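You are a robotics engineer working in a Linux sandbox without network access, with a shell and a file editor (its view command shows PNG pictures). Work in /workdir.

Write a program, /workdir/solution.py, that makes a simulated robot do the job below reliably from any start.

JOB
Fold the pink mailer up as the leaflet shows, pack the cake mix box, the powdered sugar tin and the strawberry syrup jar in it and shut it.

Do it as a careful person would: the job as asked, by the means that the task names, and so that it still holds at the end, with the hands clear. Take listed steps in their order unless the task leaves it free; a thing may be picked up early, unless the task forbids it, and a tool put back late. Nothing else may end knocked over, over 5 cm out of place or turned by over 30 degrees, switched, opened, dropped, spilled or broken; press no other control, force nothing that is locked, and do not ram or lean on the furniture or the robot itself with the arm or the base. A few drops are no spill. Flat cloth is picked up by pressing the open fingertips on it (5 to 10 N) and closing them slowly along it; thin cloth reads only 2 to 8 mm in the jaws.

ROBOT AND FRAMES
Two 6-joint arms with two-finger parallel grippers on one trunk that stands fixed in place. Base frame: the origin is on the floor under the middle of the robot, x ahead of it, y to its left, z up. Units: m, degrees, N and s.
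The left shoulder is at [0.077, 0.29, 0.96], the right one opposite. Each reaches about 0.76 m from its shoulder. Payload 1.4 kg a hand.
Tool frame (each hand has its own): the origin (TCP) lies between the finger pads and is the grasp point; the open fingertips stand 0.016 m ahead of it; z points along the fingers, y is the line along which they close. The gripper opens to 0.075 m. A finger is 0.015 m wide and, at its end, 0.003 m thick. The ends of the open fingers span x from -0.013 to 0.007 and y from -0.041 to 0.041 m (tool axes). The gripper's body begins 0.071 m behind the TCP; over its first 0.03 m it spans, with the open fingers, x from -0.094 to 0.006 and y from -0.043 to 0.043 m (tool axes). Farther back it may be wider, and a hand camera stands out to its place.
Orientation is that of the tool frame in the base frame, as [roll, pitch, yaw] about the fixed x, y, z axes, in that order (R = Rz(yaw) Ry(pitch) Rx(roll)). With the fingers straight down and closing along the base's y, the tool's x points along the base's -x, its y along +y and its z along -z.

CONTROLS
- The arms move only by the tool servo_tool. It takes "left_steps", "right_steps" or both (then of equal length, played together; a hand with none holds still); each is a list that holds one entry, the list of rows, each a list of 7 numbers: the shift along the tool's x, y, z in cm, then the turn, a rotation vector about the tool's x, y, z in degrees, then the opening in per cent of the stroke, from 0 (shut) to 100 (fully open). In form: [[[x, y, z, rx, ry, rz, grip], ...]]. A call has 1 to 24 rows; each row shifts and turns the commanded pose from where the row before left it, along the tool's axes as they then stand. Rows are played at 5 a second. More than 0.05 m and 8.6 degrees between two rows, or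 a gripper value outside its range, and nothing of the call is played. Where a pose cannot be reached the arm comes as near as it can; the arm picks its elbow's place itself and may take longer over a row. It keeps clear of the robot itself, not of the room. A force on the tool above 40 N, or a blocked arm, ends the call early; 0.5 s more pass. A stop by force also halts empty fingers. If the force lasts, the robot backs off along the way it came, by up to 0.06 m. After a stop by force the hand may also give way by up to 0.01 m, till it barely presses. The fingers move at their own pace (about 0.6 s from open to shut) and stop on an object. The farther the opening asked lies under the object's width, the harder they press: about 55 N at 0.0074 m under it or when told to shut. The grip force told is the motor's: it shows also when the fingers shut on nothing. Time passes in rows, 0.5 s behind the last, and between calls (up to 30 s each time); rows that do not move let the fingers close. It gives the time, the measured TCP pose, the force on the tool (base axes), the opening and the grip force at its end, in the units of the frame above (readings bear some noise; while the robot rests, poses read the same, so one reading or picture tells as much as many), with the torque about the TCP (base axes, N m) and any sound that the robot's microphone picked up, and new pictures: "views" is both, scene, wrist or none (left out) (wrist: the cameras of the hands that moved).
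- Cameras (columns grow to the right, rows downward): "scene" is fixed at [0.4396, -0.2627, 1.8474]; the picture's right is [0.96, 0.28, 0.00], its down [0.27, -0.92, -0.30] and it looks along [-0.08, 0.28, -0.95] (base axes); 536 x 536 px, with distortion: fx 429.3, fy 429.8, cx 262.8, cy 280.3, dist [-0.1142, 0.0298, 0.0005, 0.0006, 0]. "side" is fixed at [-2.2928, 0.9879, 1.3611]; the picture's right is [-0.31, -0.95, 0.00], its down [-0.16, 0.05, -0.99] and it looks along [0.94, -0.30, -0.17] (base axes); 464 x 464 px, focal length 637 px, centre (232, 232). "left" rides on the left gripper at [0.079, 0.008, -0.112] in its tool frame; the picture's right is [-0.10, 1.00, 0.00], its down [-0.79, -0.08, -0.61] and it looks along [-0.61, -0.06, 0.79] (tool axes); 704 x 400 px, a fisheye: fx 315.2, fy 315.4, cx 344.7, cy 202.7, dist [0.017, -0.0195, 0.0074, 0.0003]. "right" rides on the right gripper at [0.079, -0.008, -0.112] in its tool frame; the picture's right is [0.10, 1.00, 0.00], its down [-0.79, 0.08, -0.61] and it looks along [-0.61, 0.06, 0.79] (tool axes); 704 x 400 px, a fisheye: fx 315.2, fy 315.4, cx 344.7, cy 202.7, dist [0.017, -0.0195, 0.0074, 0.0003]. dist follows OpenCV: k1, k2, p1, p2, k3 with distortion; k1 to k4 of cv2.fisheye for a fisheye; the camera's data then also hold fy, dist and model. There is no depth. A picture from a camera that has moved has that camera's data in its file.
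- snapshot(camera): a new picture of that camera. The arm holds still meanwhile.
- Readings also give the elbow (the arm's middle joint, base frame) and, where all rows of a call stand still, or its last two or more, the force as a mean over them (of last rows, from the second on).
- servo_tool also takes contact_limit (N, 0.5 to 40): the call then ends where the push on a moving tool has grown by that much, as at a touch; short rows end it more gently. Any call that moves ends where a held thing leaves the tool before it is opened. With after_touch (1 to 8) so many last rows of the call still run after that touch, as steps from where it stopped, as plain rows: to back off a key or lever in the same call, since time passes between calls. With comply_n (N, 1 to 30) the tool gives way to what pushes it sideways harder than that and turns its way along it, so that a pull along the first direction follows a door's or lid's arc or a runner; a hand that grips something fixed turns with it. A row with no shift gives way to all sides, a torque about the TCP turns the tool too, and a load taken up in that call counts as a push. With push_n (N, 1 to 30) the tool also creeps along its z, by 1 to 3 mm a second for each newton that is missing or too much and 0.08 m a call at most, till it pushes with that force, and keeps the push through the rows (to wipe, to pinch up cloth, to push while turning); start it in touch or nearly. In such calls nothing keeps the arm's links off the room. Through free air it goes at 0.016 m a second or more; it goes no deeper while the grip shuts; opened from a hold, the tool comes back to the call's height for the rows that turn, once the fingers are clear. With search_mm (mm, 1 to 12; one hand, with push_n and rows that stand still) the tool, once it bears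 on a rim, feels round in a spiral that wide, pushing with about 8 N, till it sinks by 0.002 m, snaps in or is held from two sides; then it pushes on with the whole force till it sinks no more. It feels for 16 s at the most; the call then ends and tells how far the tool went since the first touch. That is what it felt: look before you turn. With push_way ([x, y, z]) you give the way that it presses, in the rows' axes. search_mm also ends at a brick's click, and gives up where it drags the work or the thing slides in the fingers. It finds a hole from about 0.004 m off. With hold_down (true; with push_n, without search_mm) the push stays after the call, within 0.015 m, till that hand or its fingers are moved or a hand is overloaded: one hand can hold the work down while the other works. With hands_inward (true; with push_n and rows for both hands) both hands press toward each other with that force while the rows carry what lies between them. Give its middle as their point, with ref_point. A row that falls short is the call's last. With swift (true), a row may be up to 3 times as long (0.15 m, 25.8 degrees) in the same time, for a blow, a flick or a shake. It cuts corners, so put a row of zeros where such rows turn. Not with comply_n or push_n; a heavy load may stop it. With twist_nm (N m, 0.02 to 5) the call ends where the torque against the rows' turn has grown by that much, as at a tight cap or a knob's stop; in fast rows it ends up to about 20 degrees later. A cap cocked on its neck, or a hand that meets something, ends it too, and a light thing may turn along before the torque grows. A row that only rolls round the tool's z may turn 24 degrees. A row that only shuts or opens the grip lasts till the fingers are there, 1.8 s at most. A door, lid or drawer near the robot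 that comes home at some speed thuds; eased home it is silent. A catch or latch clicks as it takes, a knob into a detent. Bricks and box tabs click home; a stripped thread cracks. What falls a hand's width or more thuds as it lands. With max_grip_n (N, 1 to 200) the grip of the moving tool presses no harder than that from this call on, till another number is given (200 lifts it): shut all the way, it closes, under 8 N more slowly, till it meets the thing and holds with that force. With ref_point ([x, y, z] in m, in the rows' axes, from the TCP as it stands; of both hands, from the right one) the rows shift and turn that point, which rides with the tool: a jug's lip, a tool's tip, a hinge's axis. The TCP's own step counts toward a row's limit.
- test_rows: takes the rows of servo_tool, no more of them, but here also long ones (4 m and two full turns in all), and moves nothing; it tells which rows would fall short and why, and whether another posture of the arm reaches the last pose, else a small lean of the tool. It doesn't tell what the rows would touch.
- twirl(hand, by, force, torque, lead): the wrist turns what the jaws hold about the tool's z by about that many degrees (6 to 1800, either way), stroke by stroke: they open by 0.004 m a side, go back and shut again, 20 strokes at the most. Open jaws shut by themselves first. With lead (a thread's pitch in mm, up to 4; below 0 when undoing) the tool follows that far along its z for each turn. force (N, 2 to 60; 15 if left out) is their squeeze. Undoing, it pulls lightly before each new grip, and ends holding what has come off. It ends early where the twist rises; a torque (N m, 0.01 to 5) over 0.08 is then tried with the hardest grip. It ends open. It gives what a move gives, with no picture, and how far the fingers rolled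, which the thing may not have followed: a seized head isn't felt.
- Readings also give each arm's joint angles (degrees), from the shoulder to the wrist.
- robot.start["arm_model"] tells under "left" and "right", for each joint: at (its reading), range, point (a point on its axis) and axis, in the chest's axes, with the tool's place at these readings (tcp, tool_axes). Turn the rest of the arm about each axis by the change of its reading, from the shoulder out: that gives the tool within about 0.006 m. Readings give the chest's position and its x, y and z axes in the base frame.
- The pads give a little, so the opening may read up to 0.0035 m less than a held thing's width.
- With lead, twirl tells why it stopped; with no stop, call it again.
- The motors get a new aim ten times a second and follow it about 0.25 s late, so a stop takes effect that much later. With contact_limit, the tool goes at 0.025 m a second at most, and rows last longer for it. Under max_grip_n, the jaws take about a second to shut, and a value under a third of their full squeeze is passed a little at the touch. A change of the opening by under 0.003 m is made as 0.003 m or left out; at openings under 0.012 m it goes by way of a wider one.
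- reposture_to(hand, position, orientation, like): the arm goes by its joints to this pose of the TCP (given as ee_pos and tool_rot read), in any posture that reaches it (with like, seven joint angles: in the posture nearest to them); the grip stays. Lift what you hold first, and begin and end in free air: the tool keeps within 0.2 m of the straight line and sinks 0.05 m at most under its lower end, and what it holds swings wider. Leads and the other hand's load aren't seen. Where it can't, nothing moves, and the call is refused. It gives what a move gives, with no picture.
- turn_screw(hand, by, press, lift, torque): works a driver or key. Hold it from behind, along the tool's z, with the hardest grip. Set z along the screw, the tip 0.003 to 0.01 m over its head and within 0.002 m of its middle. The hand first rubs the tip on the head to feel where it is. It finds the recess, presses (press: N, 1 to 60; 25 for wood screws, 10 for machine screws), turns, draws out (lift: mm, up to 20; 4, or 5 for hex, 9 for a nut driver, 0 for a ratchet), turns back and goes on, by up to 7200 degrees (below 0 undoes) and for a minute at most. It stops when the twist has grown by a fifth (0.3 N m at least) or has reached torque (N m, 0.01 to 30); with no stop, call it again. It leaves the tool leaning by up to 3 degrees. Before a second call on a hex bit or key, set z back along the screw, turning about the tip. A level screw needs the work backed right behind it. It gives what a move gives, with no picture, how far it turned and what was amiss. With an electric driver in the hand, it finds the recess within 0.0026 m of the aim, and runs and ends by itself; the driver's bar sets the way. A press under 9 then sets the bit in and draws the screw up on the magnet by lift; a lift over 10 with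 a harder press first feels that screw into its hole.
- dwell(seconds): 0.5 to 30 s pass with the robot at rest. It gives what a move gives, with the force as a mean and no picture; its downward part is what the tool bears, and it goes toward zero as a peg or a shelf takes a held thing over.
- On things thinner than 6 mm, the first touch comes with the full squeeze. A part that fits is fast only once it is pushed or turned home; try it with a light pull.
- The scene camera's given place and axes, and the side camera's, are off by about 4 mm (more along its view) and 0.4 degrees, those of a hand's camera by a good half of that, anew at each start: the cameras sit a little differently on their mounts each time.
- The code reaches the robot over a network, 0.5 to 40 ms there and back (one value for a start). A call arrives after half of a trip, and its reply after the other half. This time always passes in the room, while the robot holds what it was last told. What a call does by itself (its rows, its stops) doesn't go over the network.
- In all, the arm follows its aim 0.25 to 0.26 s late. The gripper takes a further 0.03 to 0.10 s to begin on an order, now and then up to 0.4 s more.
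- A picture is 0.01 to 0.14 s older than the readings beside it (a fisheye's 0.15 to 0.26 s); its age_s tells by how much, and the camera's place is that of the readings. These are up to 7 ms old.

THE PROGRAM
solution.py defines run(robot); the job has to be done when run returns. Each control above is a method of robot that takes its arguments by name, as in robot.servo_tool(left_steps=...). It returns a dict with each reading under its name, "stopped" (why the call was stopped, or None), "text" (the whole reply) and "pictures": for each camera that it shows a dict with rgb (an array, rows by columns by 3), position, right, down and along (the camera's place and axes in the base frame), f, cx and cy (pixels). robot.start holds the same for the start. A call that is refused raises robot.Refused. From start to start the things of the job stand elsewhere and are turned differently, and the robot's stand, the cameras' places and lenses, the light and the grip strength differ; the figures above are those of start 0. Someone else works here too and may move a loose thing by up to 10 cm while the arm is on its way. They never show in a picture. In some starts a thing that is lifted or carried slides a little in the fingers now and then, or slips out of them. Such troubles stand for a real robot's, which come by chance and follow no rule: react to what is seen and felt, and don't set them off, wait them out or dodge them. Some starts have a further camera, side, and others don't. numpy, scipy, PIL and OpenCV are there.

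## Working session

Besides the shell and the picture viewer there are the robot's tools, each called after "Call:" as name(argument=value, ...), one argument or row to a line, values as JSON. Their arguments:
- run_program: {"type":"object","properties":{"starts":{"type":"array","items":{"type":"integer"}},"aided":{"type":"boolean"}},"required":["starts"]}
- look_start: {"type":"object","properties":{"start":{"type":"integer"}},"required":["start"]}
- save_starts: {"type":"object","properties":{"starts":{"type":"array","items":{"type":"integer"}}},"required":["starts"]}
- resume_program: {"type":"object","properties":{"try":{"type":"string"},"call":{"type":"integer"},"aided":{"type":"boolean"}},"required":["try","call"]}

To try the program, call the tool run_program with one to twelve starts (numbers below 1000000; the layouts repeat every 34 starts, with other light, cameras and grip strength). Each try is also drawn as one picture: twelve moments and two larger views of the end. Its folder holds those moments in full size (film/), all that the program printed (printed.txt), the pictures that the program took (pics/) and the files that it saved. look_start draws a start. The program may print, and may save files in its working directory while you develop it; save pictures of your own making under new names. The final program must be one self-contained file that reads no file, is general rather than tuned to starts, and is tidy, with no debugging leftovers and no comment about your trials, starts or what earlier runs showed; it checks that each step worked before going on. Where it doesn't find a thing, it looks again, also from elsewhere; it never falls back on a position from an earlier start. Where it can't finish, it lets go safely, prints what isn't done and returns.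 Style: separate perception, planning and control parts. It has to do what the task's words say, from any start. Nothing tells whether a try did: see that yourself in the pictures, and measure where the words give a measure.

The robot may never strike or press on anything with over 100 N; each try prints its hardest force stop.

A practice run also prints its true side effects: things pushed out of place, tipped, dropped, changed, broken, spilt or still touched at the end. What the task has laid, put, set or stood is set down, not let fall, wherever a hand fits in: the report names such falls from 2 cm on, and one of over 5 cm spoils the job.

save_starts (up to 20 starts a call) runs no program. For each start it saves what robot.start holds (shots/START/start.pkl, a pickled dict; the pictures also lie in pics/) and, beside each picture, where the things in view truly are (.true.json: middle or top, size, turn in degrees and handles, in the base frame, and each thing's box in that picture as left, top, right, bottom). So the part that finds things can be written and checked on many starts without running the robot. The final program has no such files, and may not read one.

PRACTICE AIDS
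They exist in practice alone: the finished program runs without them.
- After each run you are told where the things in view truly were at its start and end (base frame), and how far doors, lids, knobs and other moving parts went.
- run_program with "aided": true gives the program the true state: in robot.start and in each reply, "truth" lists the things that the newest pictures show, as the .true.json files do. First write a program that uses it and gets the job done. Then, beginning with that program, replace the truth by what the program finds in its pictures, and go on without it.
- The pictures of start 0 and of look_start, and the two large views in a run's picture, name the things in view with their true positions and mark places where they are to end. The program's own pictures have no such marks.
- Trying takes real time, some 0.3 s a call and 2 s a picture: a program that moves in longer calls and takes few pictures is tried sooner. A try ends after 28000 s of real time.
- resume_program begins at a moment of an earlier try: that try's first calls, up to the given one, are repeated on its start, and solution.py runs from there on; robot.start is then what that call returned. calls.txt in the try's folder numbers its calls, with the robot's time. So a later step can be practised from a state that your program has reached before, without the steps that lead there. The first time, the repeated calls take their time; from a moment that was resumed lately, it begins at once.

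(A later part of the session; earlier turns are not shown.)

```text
truly, at the start (base frame, m): pink mailer middle [0.35, 0.194, 0.741], turned -33.0 degrees; cake mix box middle [0.698, -0.182, 0.766], turned -167.0 degrees; pink mailer inside top [0.352, 0.198, 0.743], turned -33.0 degrees; powdered sugar tin middle [0.697, -0.091, 0.766], turned 178.0 degrees; strawberry syrup jar middle [0.653, -0.014, 0.773], turned -170.0 degrees; pink mailer front wall middle [0.293, 0.109, 0.741], turned to 0.0 degrees (shut 90.0, open 0.0); pink mailer left front ear middle [0.181, 0.184, 0.741], turned to -0.0 degrees (shut 90.0, open 0.0); pink mailer right front ear middle [0.407, 0.035, 0.741], turned to -0.0 degrees (shut 90.0, open 0.0); pink mailer left outer wall middle [0.229, 0.274, 0.741], turned to 0.0 degrees (shut 90.0, open 0.0); pink mailer right outer wall middle [0.471, 0.114, 0.741], turned to 0.0 degrees (shut 90.0, open 0.0); pink mailer back wall middle [0.407, 0.28, 0.741], turned to -0.0 degrees (shut 90.0, open 0.0); pink mailer left wall top middle [0.196, 0.296, 0.741], turned to 0.0 degrees (shut 90.0, open 0.0); pink mailer right wall top middle [0.504, 0.092, 0.741], turned to 0.0 degrees (shut 90.0, open 0.0); pink mailer left back ear middle [0.294, 0.354, 0.741], turned to 0.0 degrees (shut 90.0, open 0.0); pink mailer right back ear middle [0.519, 0.205, 0.741], turned to 0.0 degrees (shut 90.0, open 0.0); pink mailer left inner wall middle [0.163, 0.318, 0.741], turned to 0.0 degrees (shut 90.0, open 0.0)
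truly, at the end (base frame, m): pink mailer middle [0.402, 0.115, 0.741], turned -92.0 degrees; cake mix box middle [0.41, 0.148, 0.757], turned 178.0 degrees; powdered sugar tin middle [0.428, 0.082, 0.757], turned 169.0 degrees; strawberry syrup jar middle [0.368, 0.08, 0.764], turned -103.0 degrees; pink mailer left wall top middle [0.406, 0.22, 0.814], turned to 91.8 degrees (shut 90.0, open 0.0); pink mailer left front ear middle [0.369, 0.221, 0.777], turned to 89.6 degrees (shut 90.0, open 0.0); pink mailer left outer wall middle [0.406, 0.223, 0.778], turned to 89.6 degrees (shut 90.0, open 0.0); pink mailer left lid wing middle [0.406, 0.211, 0.785], turned to 92.3 degrees (shut 90.0, open 0.0); pink mailer left inner wall middle [0.406, 0.216, 0.778], turned to 87.6 degrees (shut 90.0, open 0.0); pink mailer left back ear middle [0.442, 0.219, 0.776], turned to 89.6 degrees (shut 90.0, open 0.0); pink mailer front wall middle [0.335, 0.117, 0.778], turned to 89.3 degrees (shut 90.0, open 0.0); pink mailer tuck flap middle [0.338, 0.117, 0.777], turned to 88.7 degrees (shut 90.0, open 0.0); pink mailer lid middle [0.403, 0.115, 0.812], turned to 91.0 degrees (shut 90.0, open 0.0); pink mailer back wall middle [0.468, 0.113, 0.778], turned to 91.0 degrees (shut 90.0, open 0.0); pink mailer right wall top middle [0.399, 0.01, 0.815], turned to 83.2 degrees (shut 90.0, open 0.0)
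truly, parts that move: pink mailer front wall turns from 90 (shut) to 0 (open) degrees: 0 at the start, 0 to 157 on the way, 89.3 at the end; pink mailer left front ear turns from 90 (shut) to 0 (open) degrees: -0 at the start, -56.4 to 172 on the way, 89.6 at the end; pink mailer right front ear turns from 90 (shut) to 0 (open) degrees: -0 at the start, -56 to 171.4 on the way, 89.6 at the end; pink mailer left outer wall turns from 90 (shut) to 0 (open) degrees: 0 at the start, 0 to 90.3 on the way, 89.6 at the end; pink mailer right outer wall turns from 90 (shut) to 0 (open) degrees: 0 at the start, -0.1 to 90.6 on the way, 89.7 at the end; pink mailer back wall turns from 90 (shut) to 0 (open) degrees: -0 at the start, -0 to 91.6 on the way, 91 at the end; pink mailer left wall top turns from 90 (shut) to 0 (open) degrees: 0 at the start, -0.5 to 98.2 on the way, 91.8 at the end; pink mailer right wall top turns from 90 (shut) to 0 (open) degrees: 0 at the start, -0.5 to 99.3 on the way, 83.2 at the end
47 s: done with finding the things
150 s: done with creasing a side, drag, drag, drag, drag, pinch_lift
252 s: done with creasing a side, drag, drag, drag, pinch_lift, pinch_lift
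343 s: done with raising the front wall, pinch_lift, scoop
411 s: done with folding a back ear in, carry, pinch_lift, scoop
473 s: done with folding a back ear in, carry, pinch_lift, scoop
504 s: done with folding a front ear in, front_ear
534 s: done with folding a front ear in, front_ear
564 s: done with raising the back wall, crank, tilt_back
620 s: done with rolling a side in, roll
720 s: done with rolling a side in, take_over, carry, back_ear, roll
798 s: done with packing the goods, transfer, transfer
870 s: done with packing the goods, transfer, transfer
935 s: done with packing the goods, transfer, transfer
969 s: done with folding a wing, wing
1001 s: done with folding a wing, wing
1147 s: done with shutting the lid, carry, carry, shut, press_home
1152 s: done with putting the board back

start 361: the program ran to its end; ended at 915 s after 979 calls; force stops 0; side effects: none; picture: runs/109_start361/film.png
truly, at the start (base frame, m): pink mailer middle [0.426, 0.128, 0.741], turned -39.0 degrees; cake mix box middle [0.564, -0.183, 0.766], turned 57.0 degrees; pink mailer inside top [0.428, 0.131, 0.743], turned -39.0 degrees; powdered sugar tin middle [0.628, -0.248, 0.766], turned 42.0 degrees; strawberry syrup jar middle [0.712, -0.273, 0.773], turned 54.0 degrees; pink mailer left front ear middle [0.257, 0.135, 0.741], turned to -0.0 degrees (shut 90.0, open 0.0); pink mailer front wall middle [0.361, 0.049, 0.741], turned to 0.0 degrees (shut 90.0, open 0.0); pink mailer left outer wall middle [0.313, 0.22, 0.741], turned to 0.0 degrees (shut 90.0, open 0.0); pink mailer left wall top middle [0.282, 0.245, 0.741], turned to 0.0 degrees (shut 90.0, open 0.0); pink mailer left inner wall middle [0.252, 0.27, 0.741], turned to 0.0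 degrees (shut 90.0, open 0.0); pink mailer right front ear middle [0.467, -0.036, 0.741], turned to -0.0 degrees (shut 90.0, open 0.0); pink mailer left back ear middle [0.385, 0.292, 0.741], turned to 0.0 degrees (shut 90.0, open 0.0); pink mailer back wall middle [0.491, 0.208, 0.741], turned to -0.0 degrees (shut 90.0, open 0.0); small goods board middle [0.632, -0.233, 0.746], turned 54.0 degrees; pink mailer right outer wall middle [0.539, 0.037, 0.741], turned to 0.0 degrees (shut 90.0, open 0.0); pink mailer right wall top middle [0.569, 0.012, 0.741], turned to 0.0 degrees (shut 90.0, open 0.0)
truly, at the end (base frame, m): pink mailer middle [0.389, 0.091, 0.741], turned -90.0 degrees; cake mix box middle [0.394, 0.123, 0.757], turned 1.0 degrees; pink mailer inside top [0.393, 0.091, 0.743], turned -90.0 degrees; powdered sugar tin middle [0.422, 0.058, 0.757], turned 90.0 degrees; strawberry syrup jar middle [0.363, 0.052, 0.764], turned 102.0 degrees; pink mailer left wall top middle [0.388, 0.196, 0.814], turned to 93.4 degrees (shut 90.0, open 0.0); pink mailer left front ear middle [0.352, 0.196, 0.777], turned to 89.6 degrees (shut 90.0, open 0.0); pink mailer left outer wall middle [0.388, 0.199, 0.778], turned to 89.6 degrees (shut 90.0, open 0.0); pink mailer left lid wing middle [0.389, 0.187, 0.785], turned to 92.7 degrees (shut 90.0, open 0.0); pink mailer left inner wall middle [0.388, 0.192, 0.778], turned to 86.1 degrees (shut 90.0, open 0.0); pink mailer left back ear middle [0.424, 0.196, 0.776], turned to 89.6 degrees (shut 90.0, open 0.0); pink mailer front wall middle [0.322, 0.091, 0.778], turned to 89.3 degrees (shut 90.0, open 0.0); pink mailer lid middle [0.389, 0.091, 0.812], turned to 91.0 degrees (shut 90.0, open 0.0); pink mailer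 tuck flap middle [0.325, 0.091, 0.777], turned to 88.7 degrees (shut 90.0, open 0.0); dish towel middle [0.129, 0.692, 0.769], its own corners [[0.254, 0.71, 0.741], [0.104, 0.664, 0.741], [0.032, 0.575, 0.747], [0.205, 0.756, 0.786]], 16% lying open; pink mailer back wall middle [0.455, 0.091, 0.778], turned to 91.0 degrees (shut 90.0, open 0.0)
truly, parts that move: pink mailer left front ear turns from 90 (shut) to 0 (open) degrees: -0 at the start, -32.4 to 169.3 on the way, 89.6 at the end; pink mailer front wall turns from 90 (shut) to 0 (open) degrees: 0 at the start, 0 to 151.1 on the way, 89.3 at the end; pink mailer left outer wall turns from 90 (shut) to 0 (open) degrees: 0 at the start, 0 to 90.3 on the way, 89.6 at the end; pink mailer left wall top turns from 90 (shut) to 0 (open) degrees: 0 at the start, -0.3 to 98.2 on the way, 93.4 at the end; pink mailer left inner wall turns from 90 (shut) to 0 (open) degrees: 0 at the start, 0 to 108.4 on the way, 86.1 at the end; pink mailer right front ear turns from 90 (shut) to 0 (open) degrees: -0 at the start, -32.4 to 171.9 on the way, 89.6 at the end; pink mailer left back ear turns from 90 (shut) to 0 (open) degrees: 0 at the start, 0 to 165.2 on the way, 89.6 at the end; pink mailer back wall turns from 90 (shut) to 0 (open) degrees: -0 at the start, -0.1 to 92.1 on the way, 91 at the end
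50 s: done with finding the things
95 s: done with creasing a side, drag, pinch_lift
124 s: done with creasing a side, pinch_lift
205 s: done with raising the front wall, pinch_lift, scoop
276 s: done with folding a back ear in, carry, pinch_lift, scoop
324 s: done with folding a back ear in, pinch_lift, scoop
357 s: done with folding a front ear in, front_ear
384 s: done with folding a front ear in, front_ear
414 s: done with raising the back wall, crank, tilt_back
470 s: done with rolling a side in, roll
553 s: done with rolling a side in, take_over, carry, back_ear, roll
595 s: done with packing the goods, transfer
640 s: done with packing the goods, transfer
706 s: done with packing the goods, transfer, transfer
757 s: done with folding a wing, wing
788 s: done with folding a wing, wing
907 s: done with shutting the lid, shut, press_home
910 s: done with putting the board back

start 362: the program ran to its end; ended at 907 s after 928 calls; force stops 0; side effects: none; picture: runs/109_start362/film.png
truly, at the start (base frame, m): pink mailer middle [0.404, 0.204, 0.741], turned -93.0 degrees; cake mix box middle [0.551, -0.144, 0.766], turned 13.0 degrees; pink mailer inside top [0.408, 0.204, 0.743], turned -93.0 degrees; powdered sugar tin middle [0.552, -0.235, 0.766], turned -2.0 degrees; strawberry syrup jar middle [0.596, -0.311, 0.773], turned 10.0 degrees; pink mailer right front ear middle [0.295, 0.075, 0.741], turned to -0.0 degrees (shut 90.0, open 0.0); pink mailer front wall middle [0.301, 0.21, 0.741], turned to 0.0 degrees (shut 90.0, open 0.0); pink mailer right inner wall middle [0.392, -0.019, 0.741], turned to 0.0 degrees (shut 90.0, open 0.0); pink mailer right outer wall middle [0.396, 0.06, 0.741], turned to 0.0 degrees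 (shut 90.0, open 0.0); pink mailer right wall top middle [0.394, 0.02, 0.741], turned to 0.0 degrees (shut 90.0, open 0.0); pink mailer left front ear middle [0.31, 0.345, 0.741], turned to -0.0 degrees (shut 90.0, open 0.0); pink mailer right back ear middle [0.498, 0.064, 0.741], turned to 0.0 degrees (shut 90.0, open 0.0); small goods board middle [0.566, -0.227, 0.746], turned 10.0 degrees; pink mailer back wall middle [0.507, 0.199, 0.741], turned to -0.0 degrees (shut 90.0, open 0.0); pink mailer left outer wall middle [0.412, 0.349, 0.741], turned to 0.0 degrees (shut 90.0, open 0.0); pink mailer left wall top middle [0.414, 0.389, 0.741], turned to 0.0 degrees (shut 90.0, open 0.0)
truly, at the end (base frame, m): pink mailer middle [0.375, 0.088, 0.741], turned -87.0 degrees; cake mix box middle [0.371, 0.12, 0.757], turned 4.0 degrees; pink mailer inside top [0.379, 0.088, 0.743], turned -87.0 degrees; powdered sugar tin middle [0.404, 0.052, 0.757], turned -5.0 degrees; strawberry syrup jar middle [0.343, 0.049, 0.764], turned 5.0 degrees; pink mailer left wall top middle [0.37, 0.193, 0.814], turned to 93.7 degrees (shut 90.0, open 0.0); pink mailer left front ear middle [0.333, 0.191, 0.777], turned to 89.6 degrees (shut 90.0, open 0.0); pink mailer left outer wall middle [0.37, 0.196, 0.778], turned to 89.6 degrees (shut 90.0, open 0.0); pink mailer left lid wing middle [0.371, 0.184, 0.785], turned to 90.7 degrees (shut 90.0, open 0.0); pink mailer left inner wall middle [0.37, 0.189, 0.778], turned to 85.7 degrees (shut 90.0, open 0.0); pink mailer left back ear middle [0.406, 0.195, 0.776], turned to 89.6 degrees (shut 90.0, open 0.0); pink mailer lid middle [0.375, 0.088, 0.812], turned to 91.0 degrees (shut 90.0, open 0.0); pink mailer front wall middle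 [0.308, 0.085, 0.778], turned to 89.3 degrees (shut 90.0, open 0.0); pink mailer tuck flap middle [0.311, 0.085, 0.777], turned to 88.7 degrees (shut 90.0, open 0.0); pink mailer back wall middle [0.441, 0.091, 0.778], turned to 91.0 degrees (shut 90.0, open 0.0); small goods board middle [0.566, -0.227, 0.746], turned 10.0 degrees
truly, parts that move: pink mailer right front ear turns from 90 (shut) to 0 (open) degrees: -0 at the start, -65.7 to 170.1 on the way, 89.6 at the end; pink mailer front wall turns from 90 (shut) to 0 (open) degrees: 0 at the start, 0 to 158.1 on the way, 89.3 at the end; pink mailer right inner wall turns from 90 (shut) to 0 (open) degrees: 0 at the start, 0 to 107 on the way, 88 at the end; pink mailer right outer wall turns from 90 (shut) to 0 (open) degrees: 0 at the start, 0 to 90.3 on the way, 89.6 at the end; pink mailer right wall top turns from 90 (shut) to 0 (open) degrees: 0 at the start, -1.4 to 97.9 on the way, 91.4 at the end; pink mailer left front ear turns from 90 (shut) to 0 (open) degrees: -0 at the start, -65.7 to 171.4 on the way, 89.6 at the end; pink mailer right back ear turns from 90 (shut) to 0 (open) degrees: 0 at the start, 0 to 164.9 on the way, 89.6 at the end; pink mailer back wall turns from 90 (shut) to 0 (open) degrees: -0 at the start, -0 to 92 on the way, 91 at the end
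51 s: done with finding the things
81 s: done with creasing a side, pinch_lift
108 s: done with creasing a side, pinch_lift
180 s: done with raising the front wall, pinch_lift, scoop
272 s: done with folding a back ear in, carry, carry, pinch_lift, scoop
325 s: done with folding a back ear in, pinch_lift, scoop
356 s: done with folding a front ear in, front_ear
389 s: done with folding a front ear in, front_ear
419 s: done with raising the back wall, crank, tilt_back
464 s: done with rolling a side in, roll
543 s: done with rolling a side in, take_over, carry, back_ear, roll
628 s: done with packing the goods, transfer, transfer
667 s: done with packing the goods, transfer
705 s: done with packing the goods, transfer
745 s: done with folding a wing, wing
786 s: done with folding a wing, wing
899 s: done with shutting the lid, shut, press_home
902 s: done with putting the board back
```

```bash
cd /workdir; cmp solution.py runs/109_start362/solution.py && echo "final file = file that ran"
python3 - <<'EOF'
import glob,cv2,numpy as np,os
num=lambda f:int(os.path.basename(f).split('_')[0])
tiles=[]
for s in range(351,363):
    fs=sorted(glob.glob(f'runs/109_start{s}/pics/*.png'),key=num)
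    best=None
    for f in fs[-5:]:
        im=cv2.imread(f)
        h=cv2.cvtColor(im,cv2.COLOR_BGR2HSV)
        pink=(((h[...,0]>160)|(h[...,0]<5))&(h[...,1]>50)).sum()
        if best is None or pink>best[0]*0.4: best=(max(pink,best[0] if best else 0),f,im)
    im=cv2.resize(best[2],(528,300)); cv2.putText(im,f'{s} {best[1].split("/")[-1]}',(5,20),0,0.6,(0,255,255),2); tiles.append(im)
cv2.imwrite('/tmp/ends109.png',np.vstack([np.hstack(tiles[i:i+3]) for i in range(0,12,3)]))
fs=sorted(glob.glob('runs/109_start356/pics/*.png'),key=num)
import re
calls=[(int(l.split()[0]),float(l.split()[1]),l.split()[3]) for l in open('runs/109_start356/calls.txt') if re.match(r'\d+ [\d.]+ s',l)]
snaps=[c for c in calls if c[2]=='snapshot']
print(len(snaps),len(fs))
fs=[f for f in fs if num(f)>0]
sel=[(f,c[1]) for f,c in zip(fs,snaps) if 578<=c[1]<=720]
print(len(sel))
tiles=[]
for f,t in sel[:28]:
    im=cv2.resize(cv2.imread(f),(396,225)); cv2.putText(im,f'{t:.0f}s '+os.path.basename(f),(5,20),0,0.55,(0,255,255),2); tiles.append(im)
while len(tiles)%4: tiles.append(np.zeros_like(tiles[0]))
cv2.imwrite('/tmp/m356.png',np.vstack([np.hstack(tiles[i:i+4]) for i in range(0,len(tiles),4)]))
EOF
```

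```text
final file = file that ran
104 108
18
```

View /tmp/ends109.png

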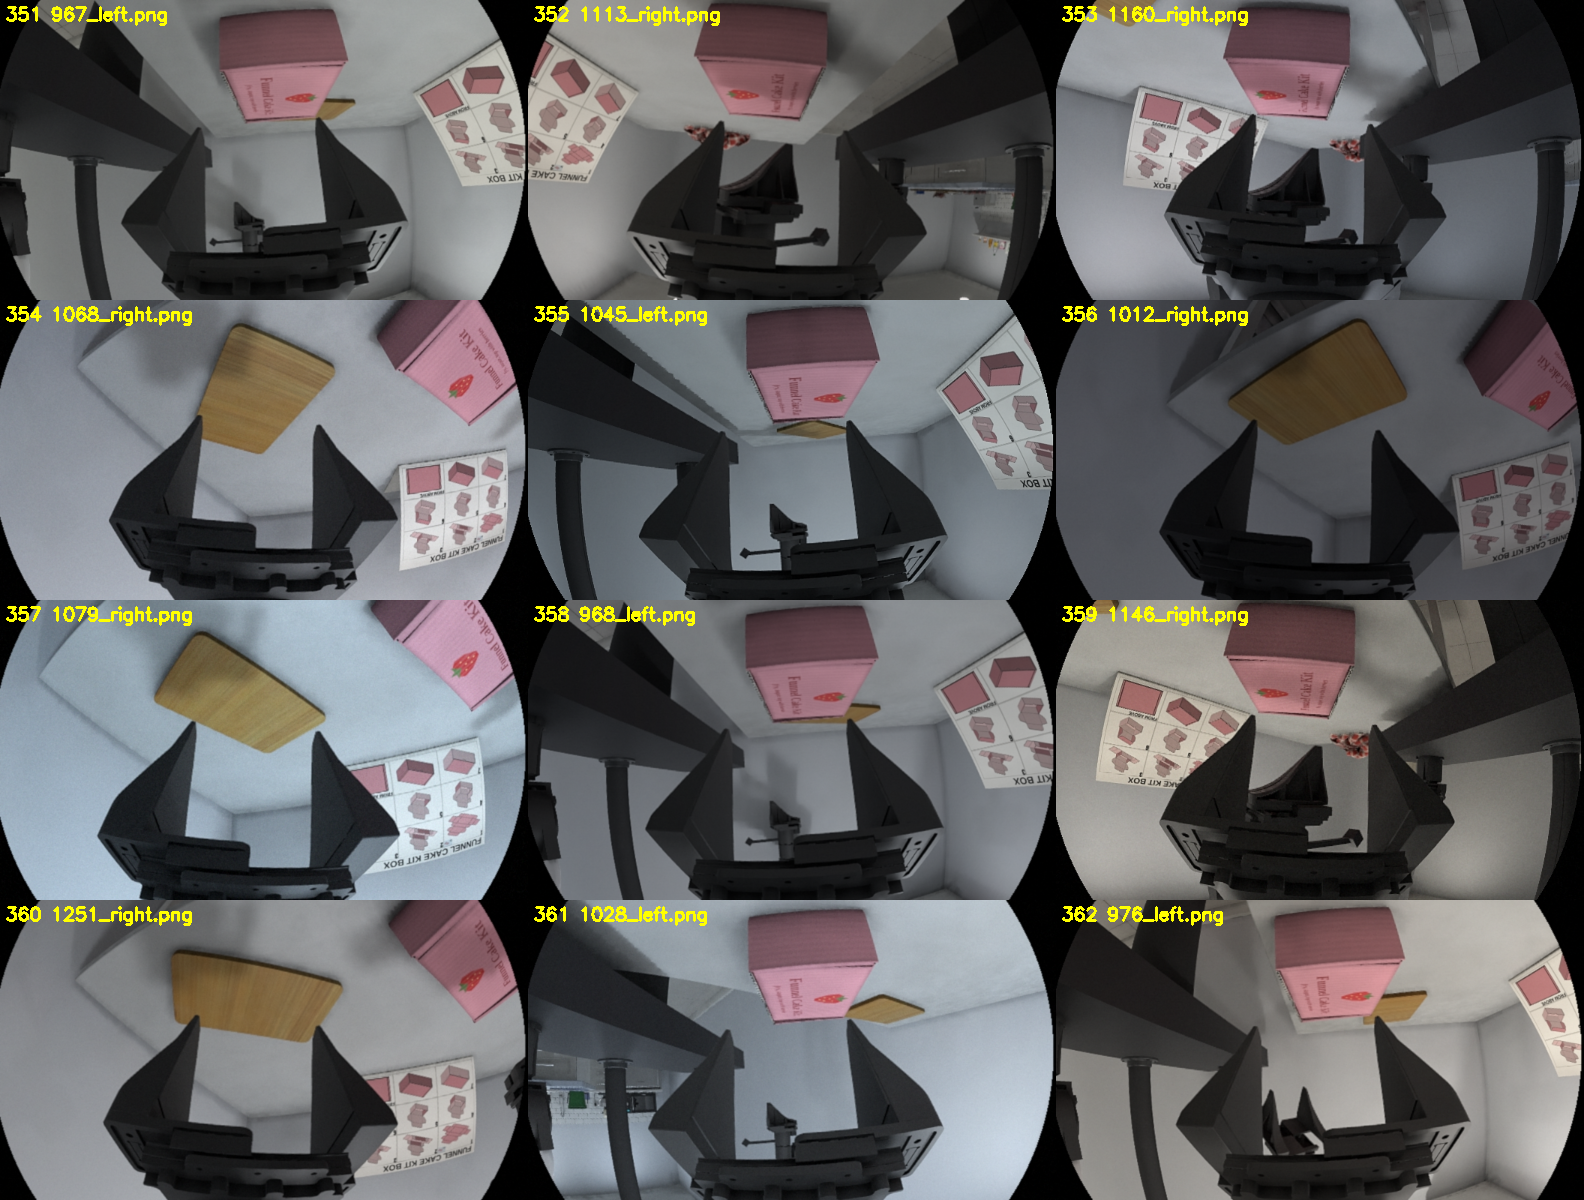

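View /tmp/m356.png

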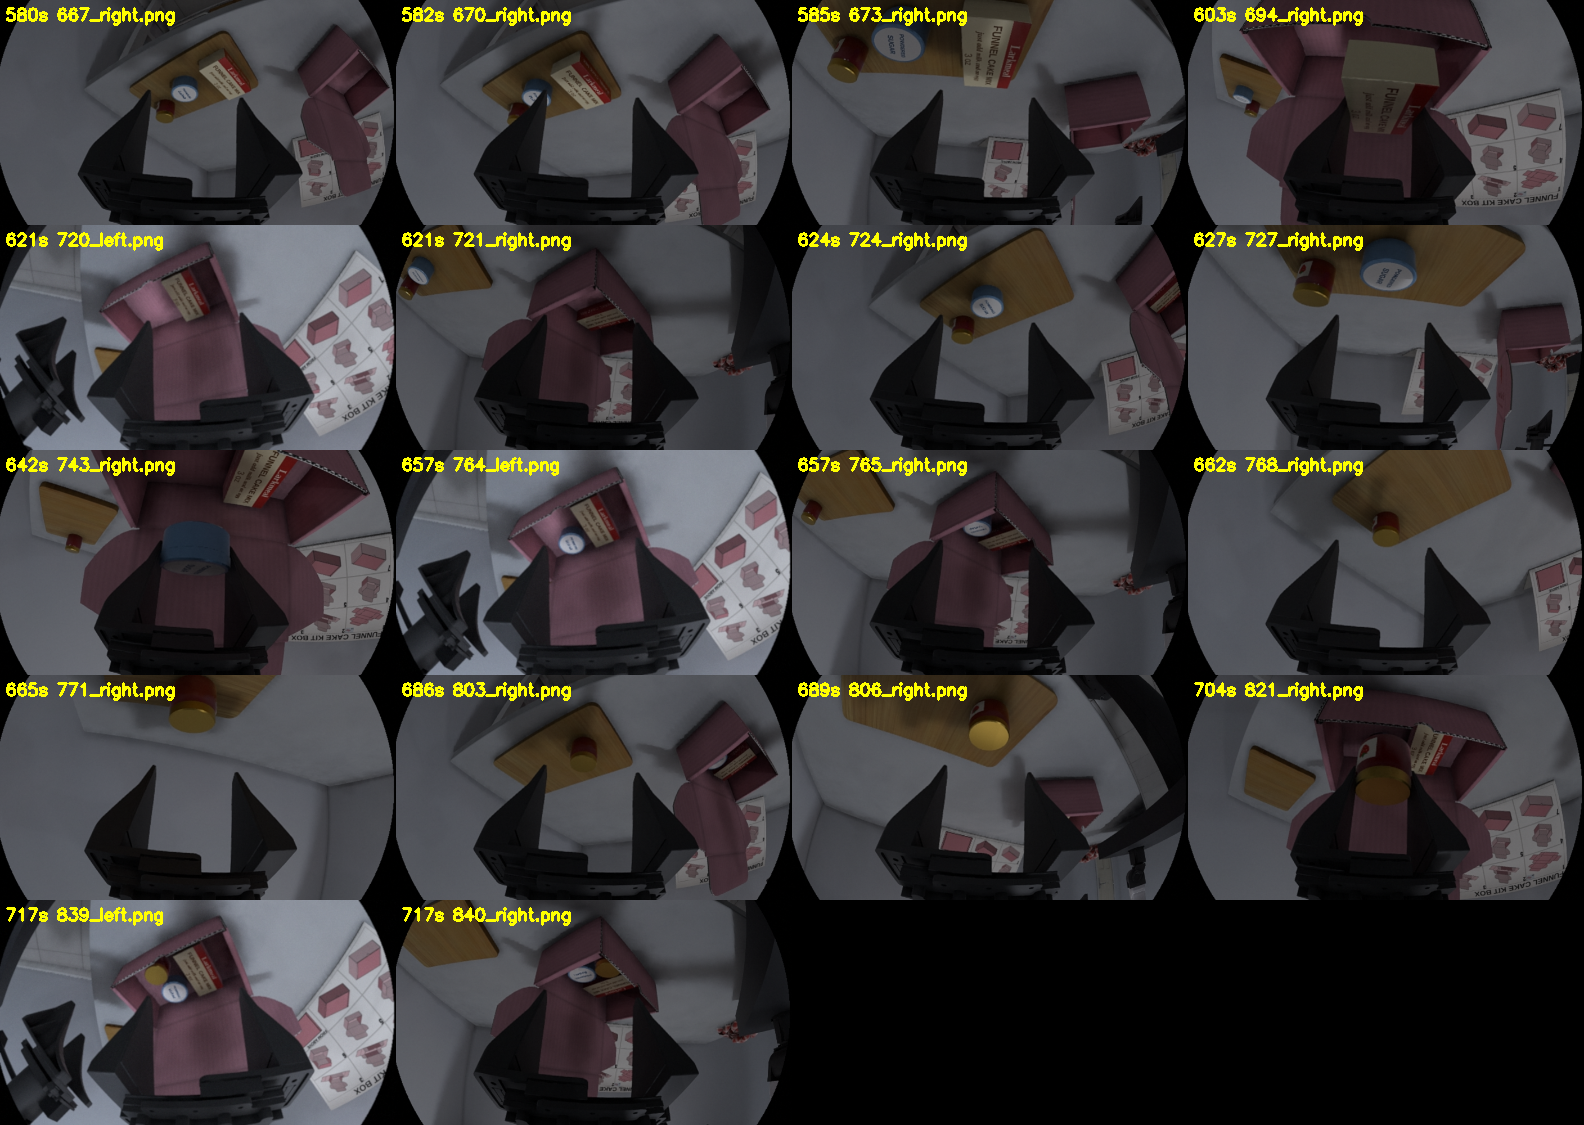

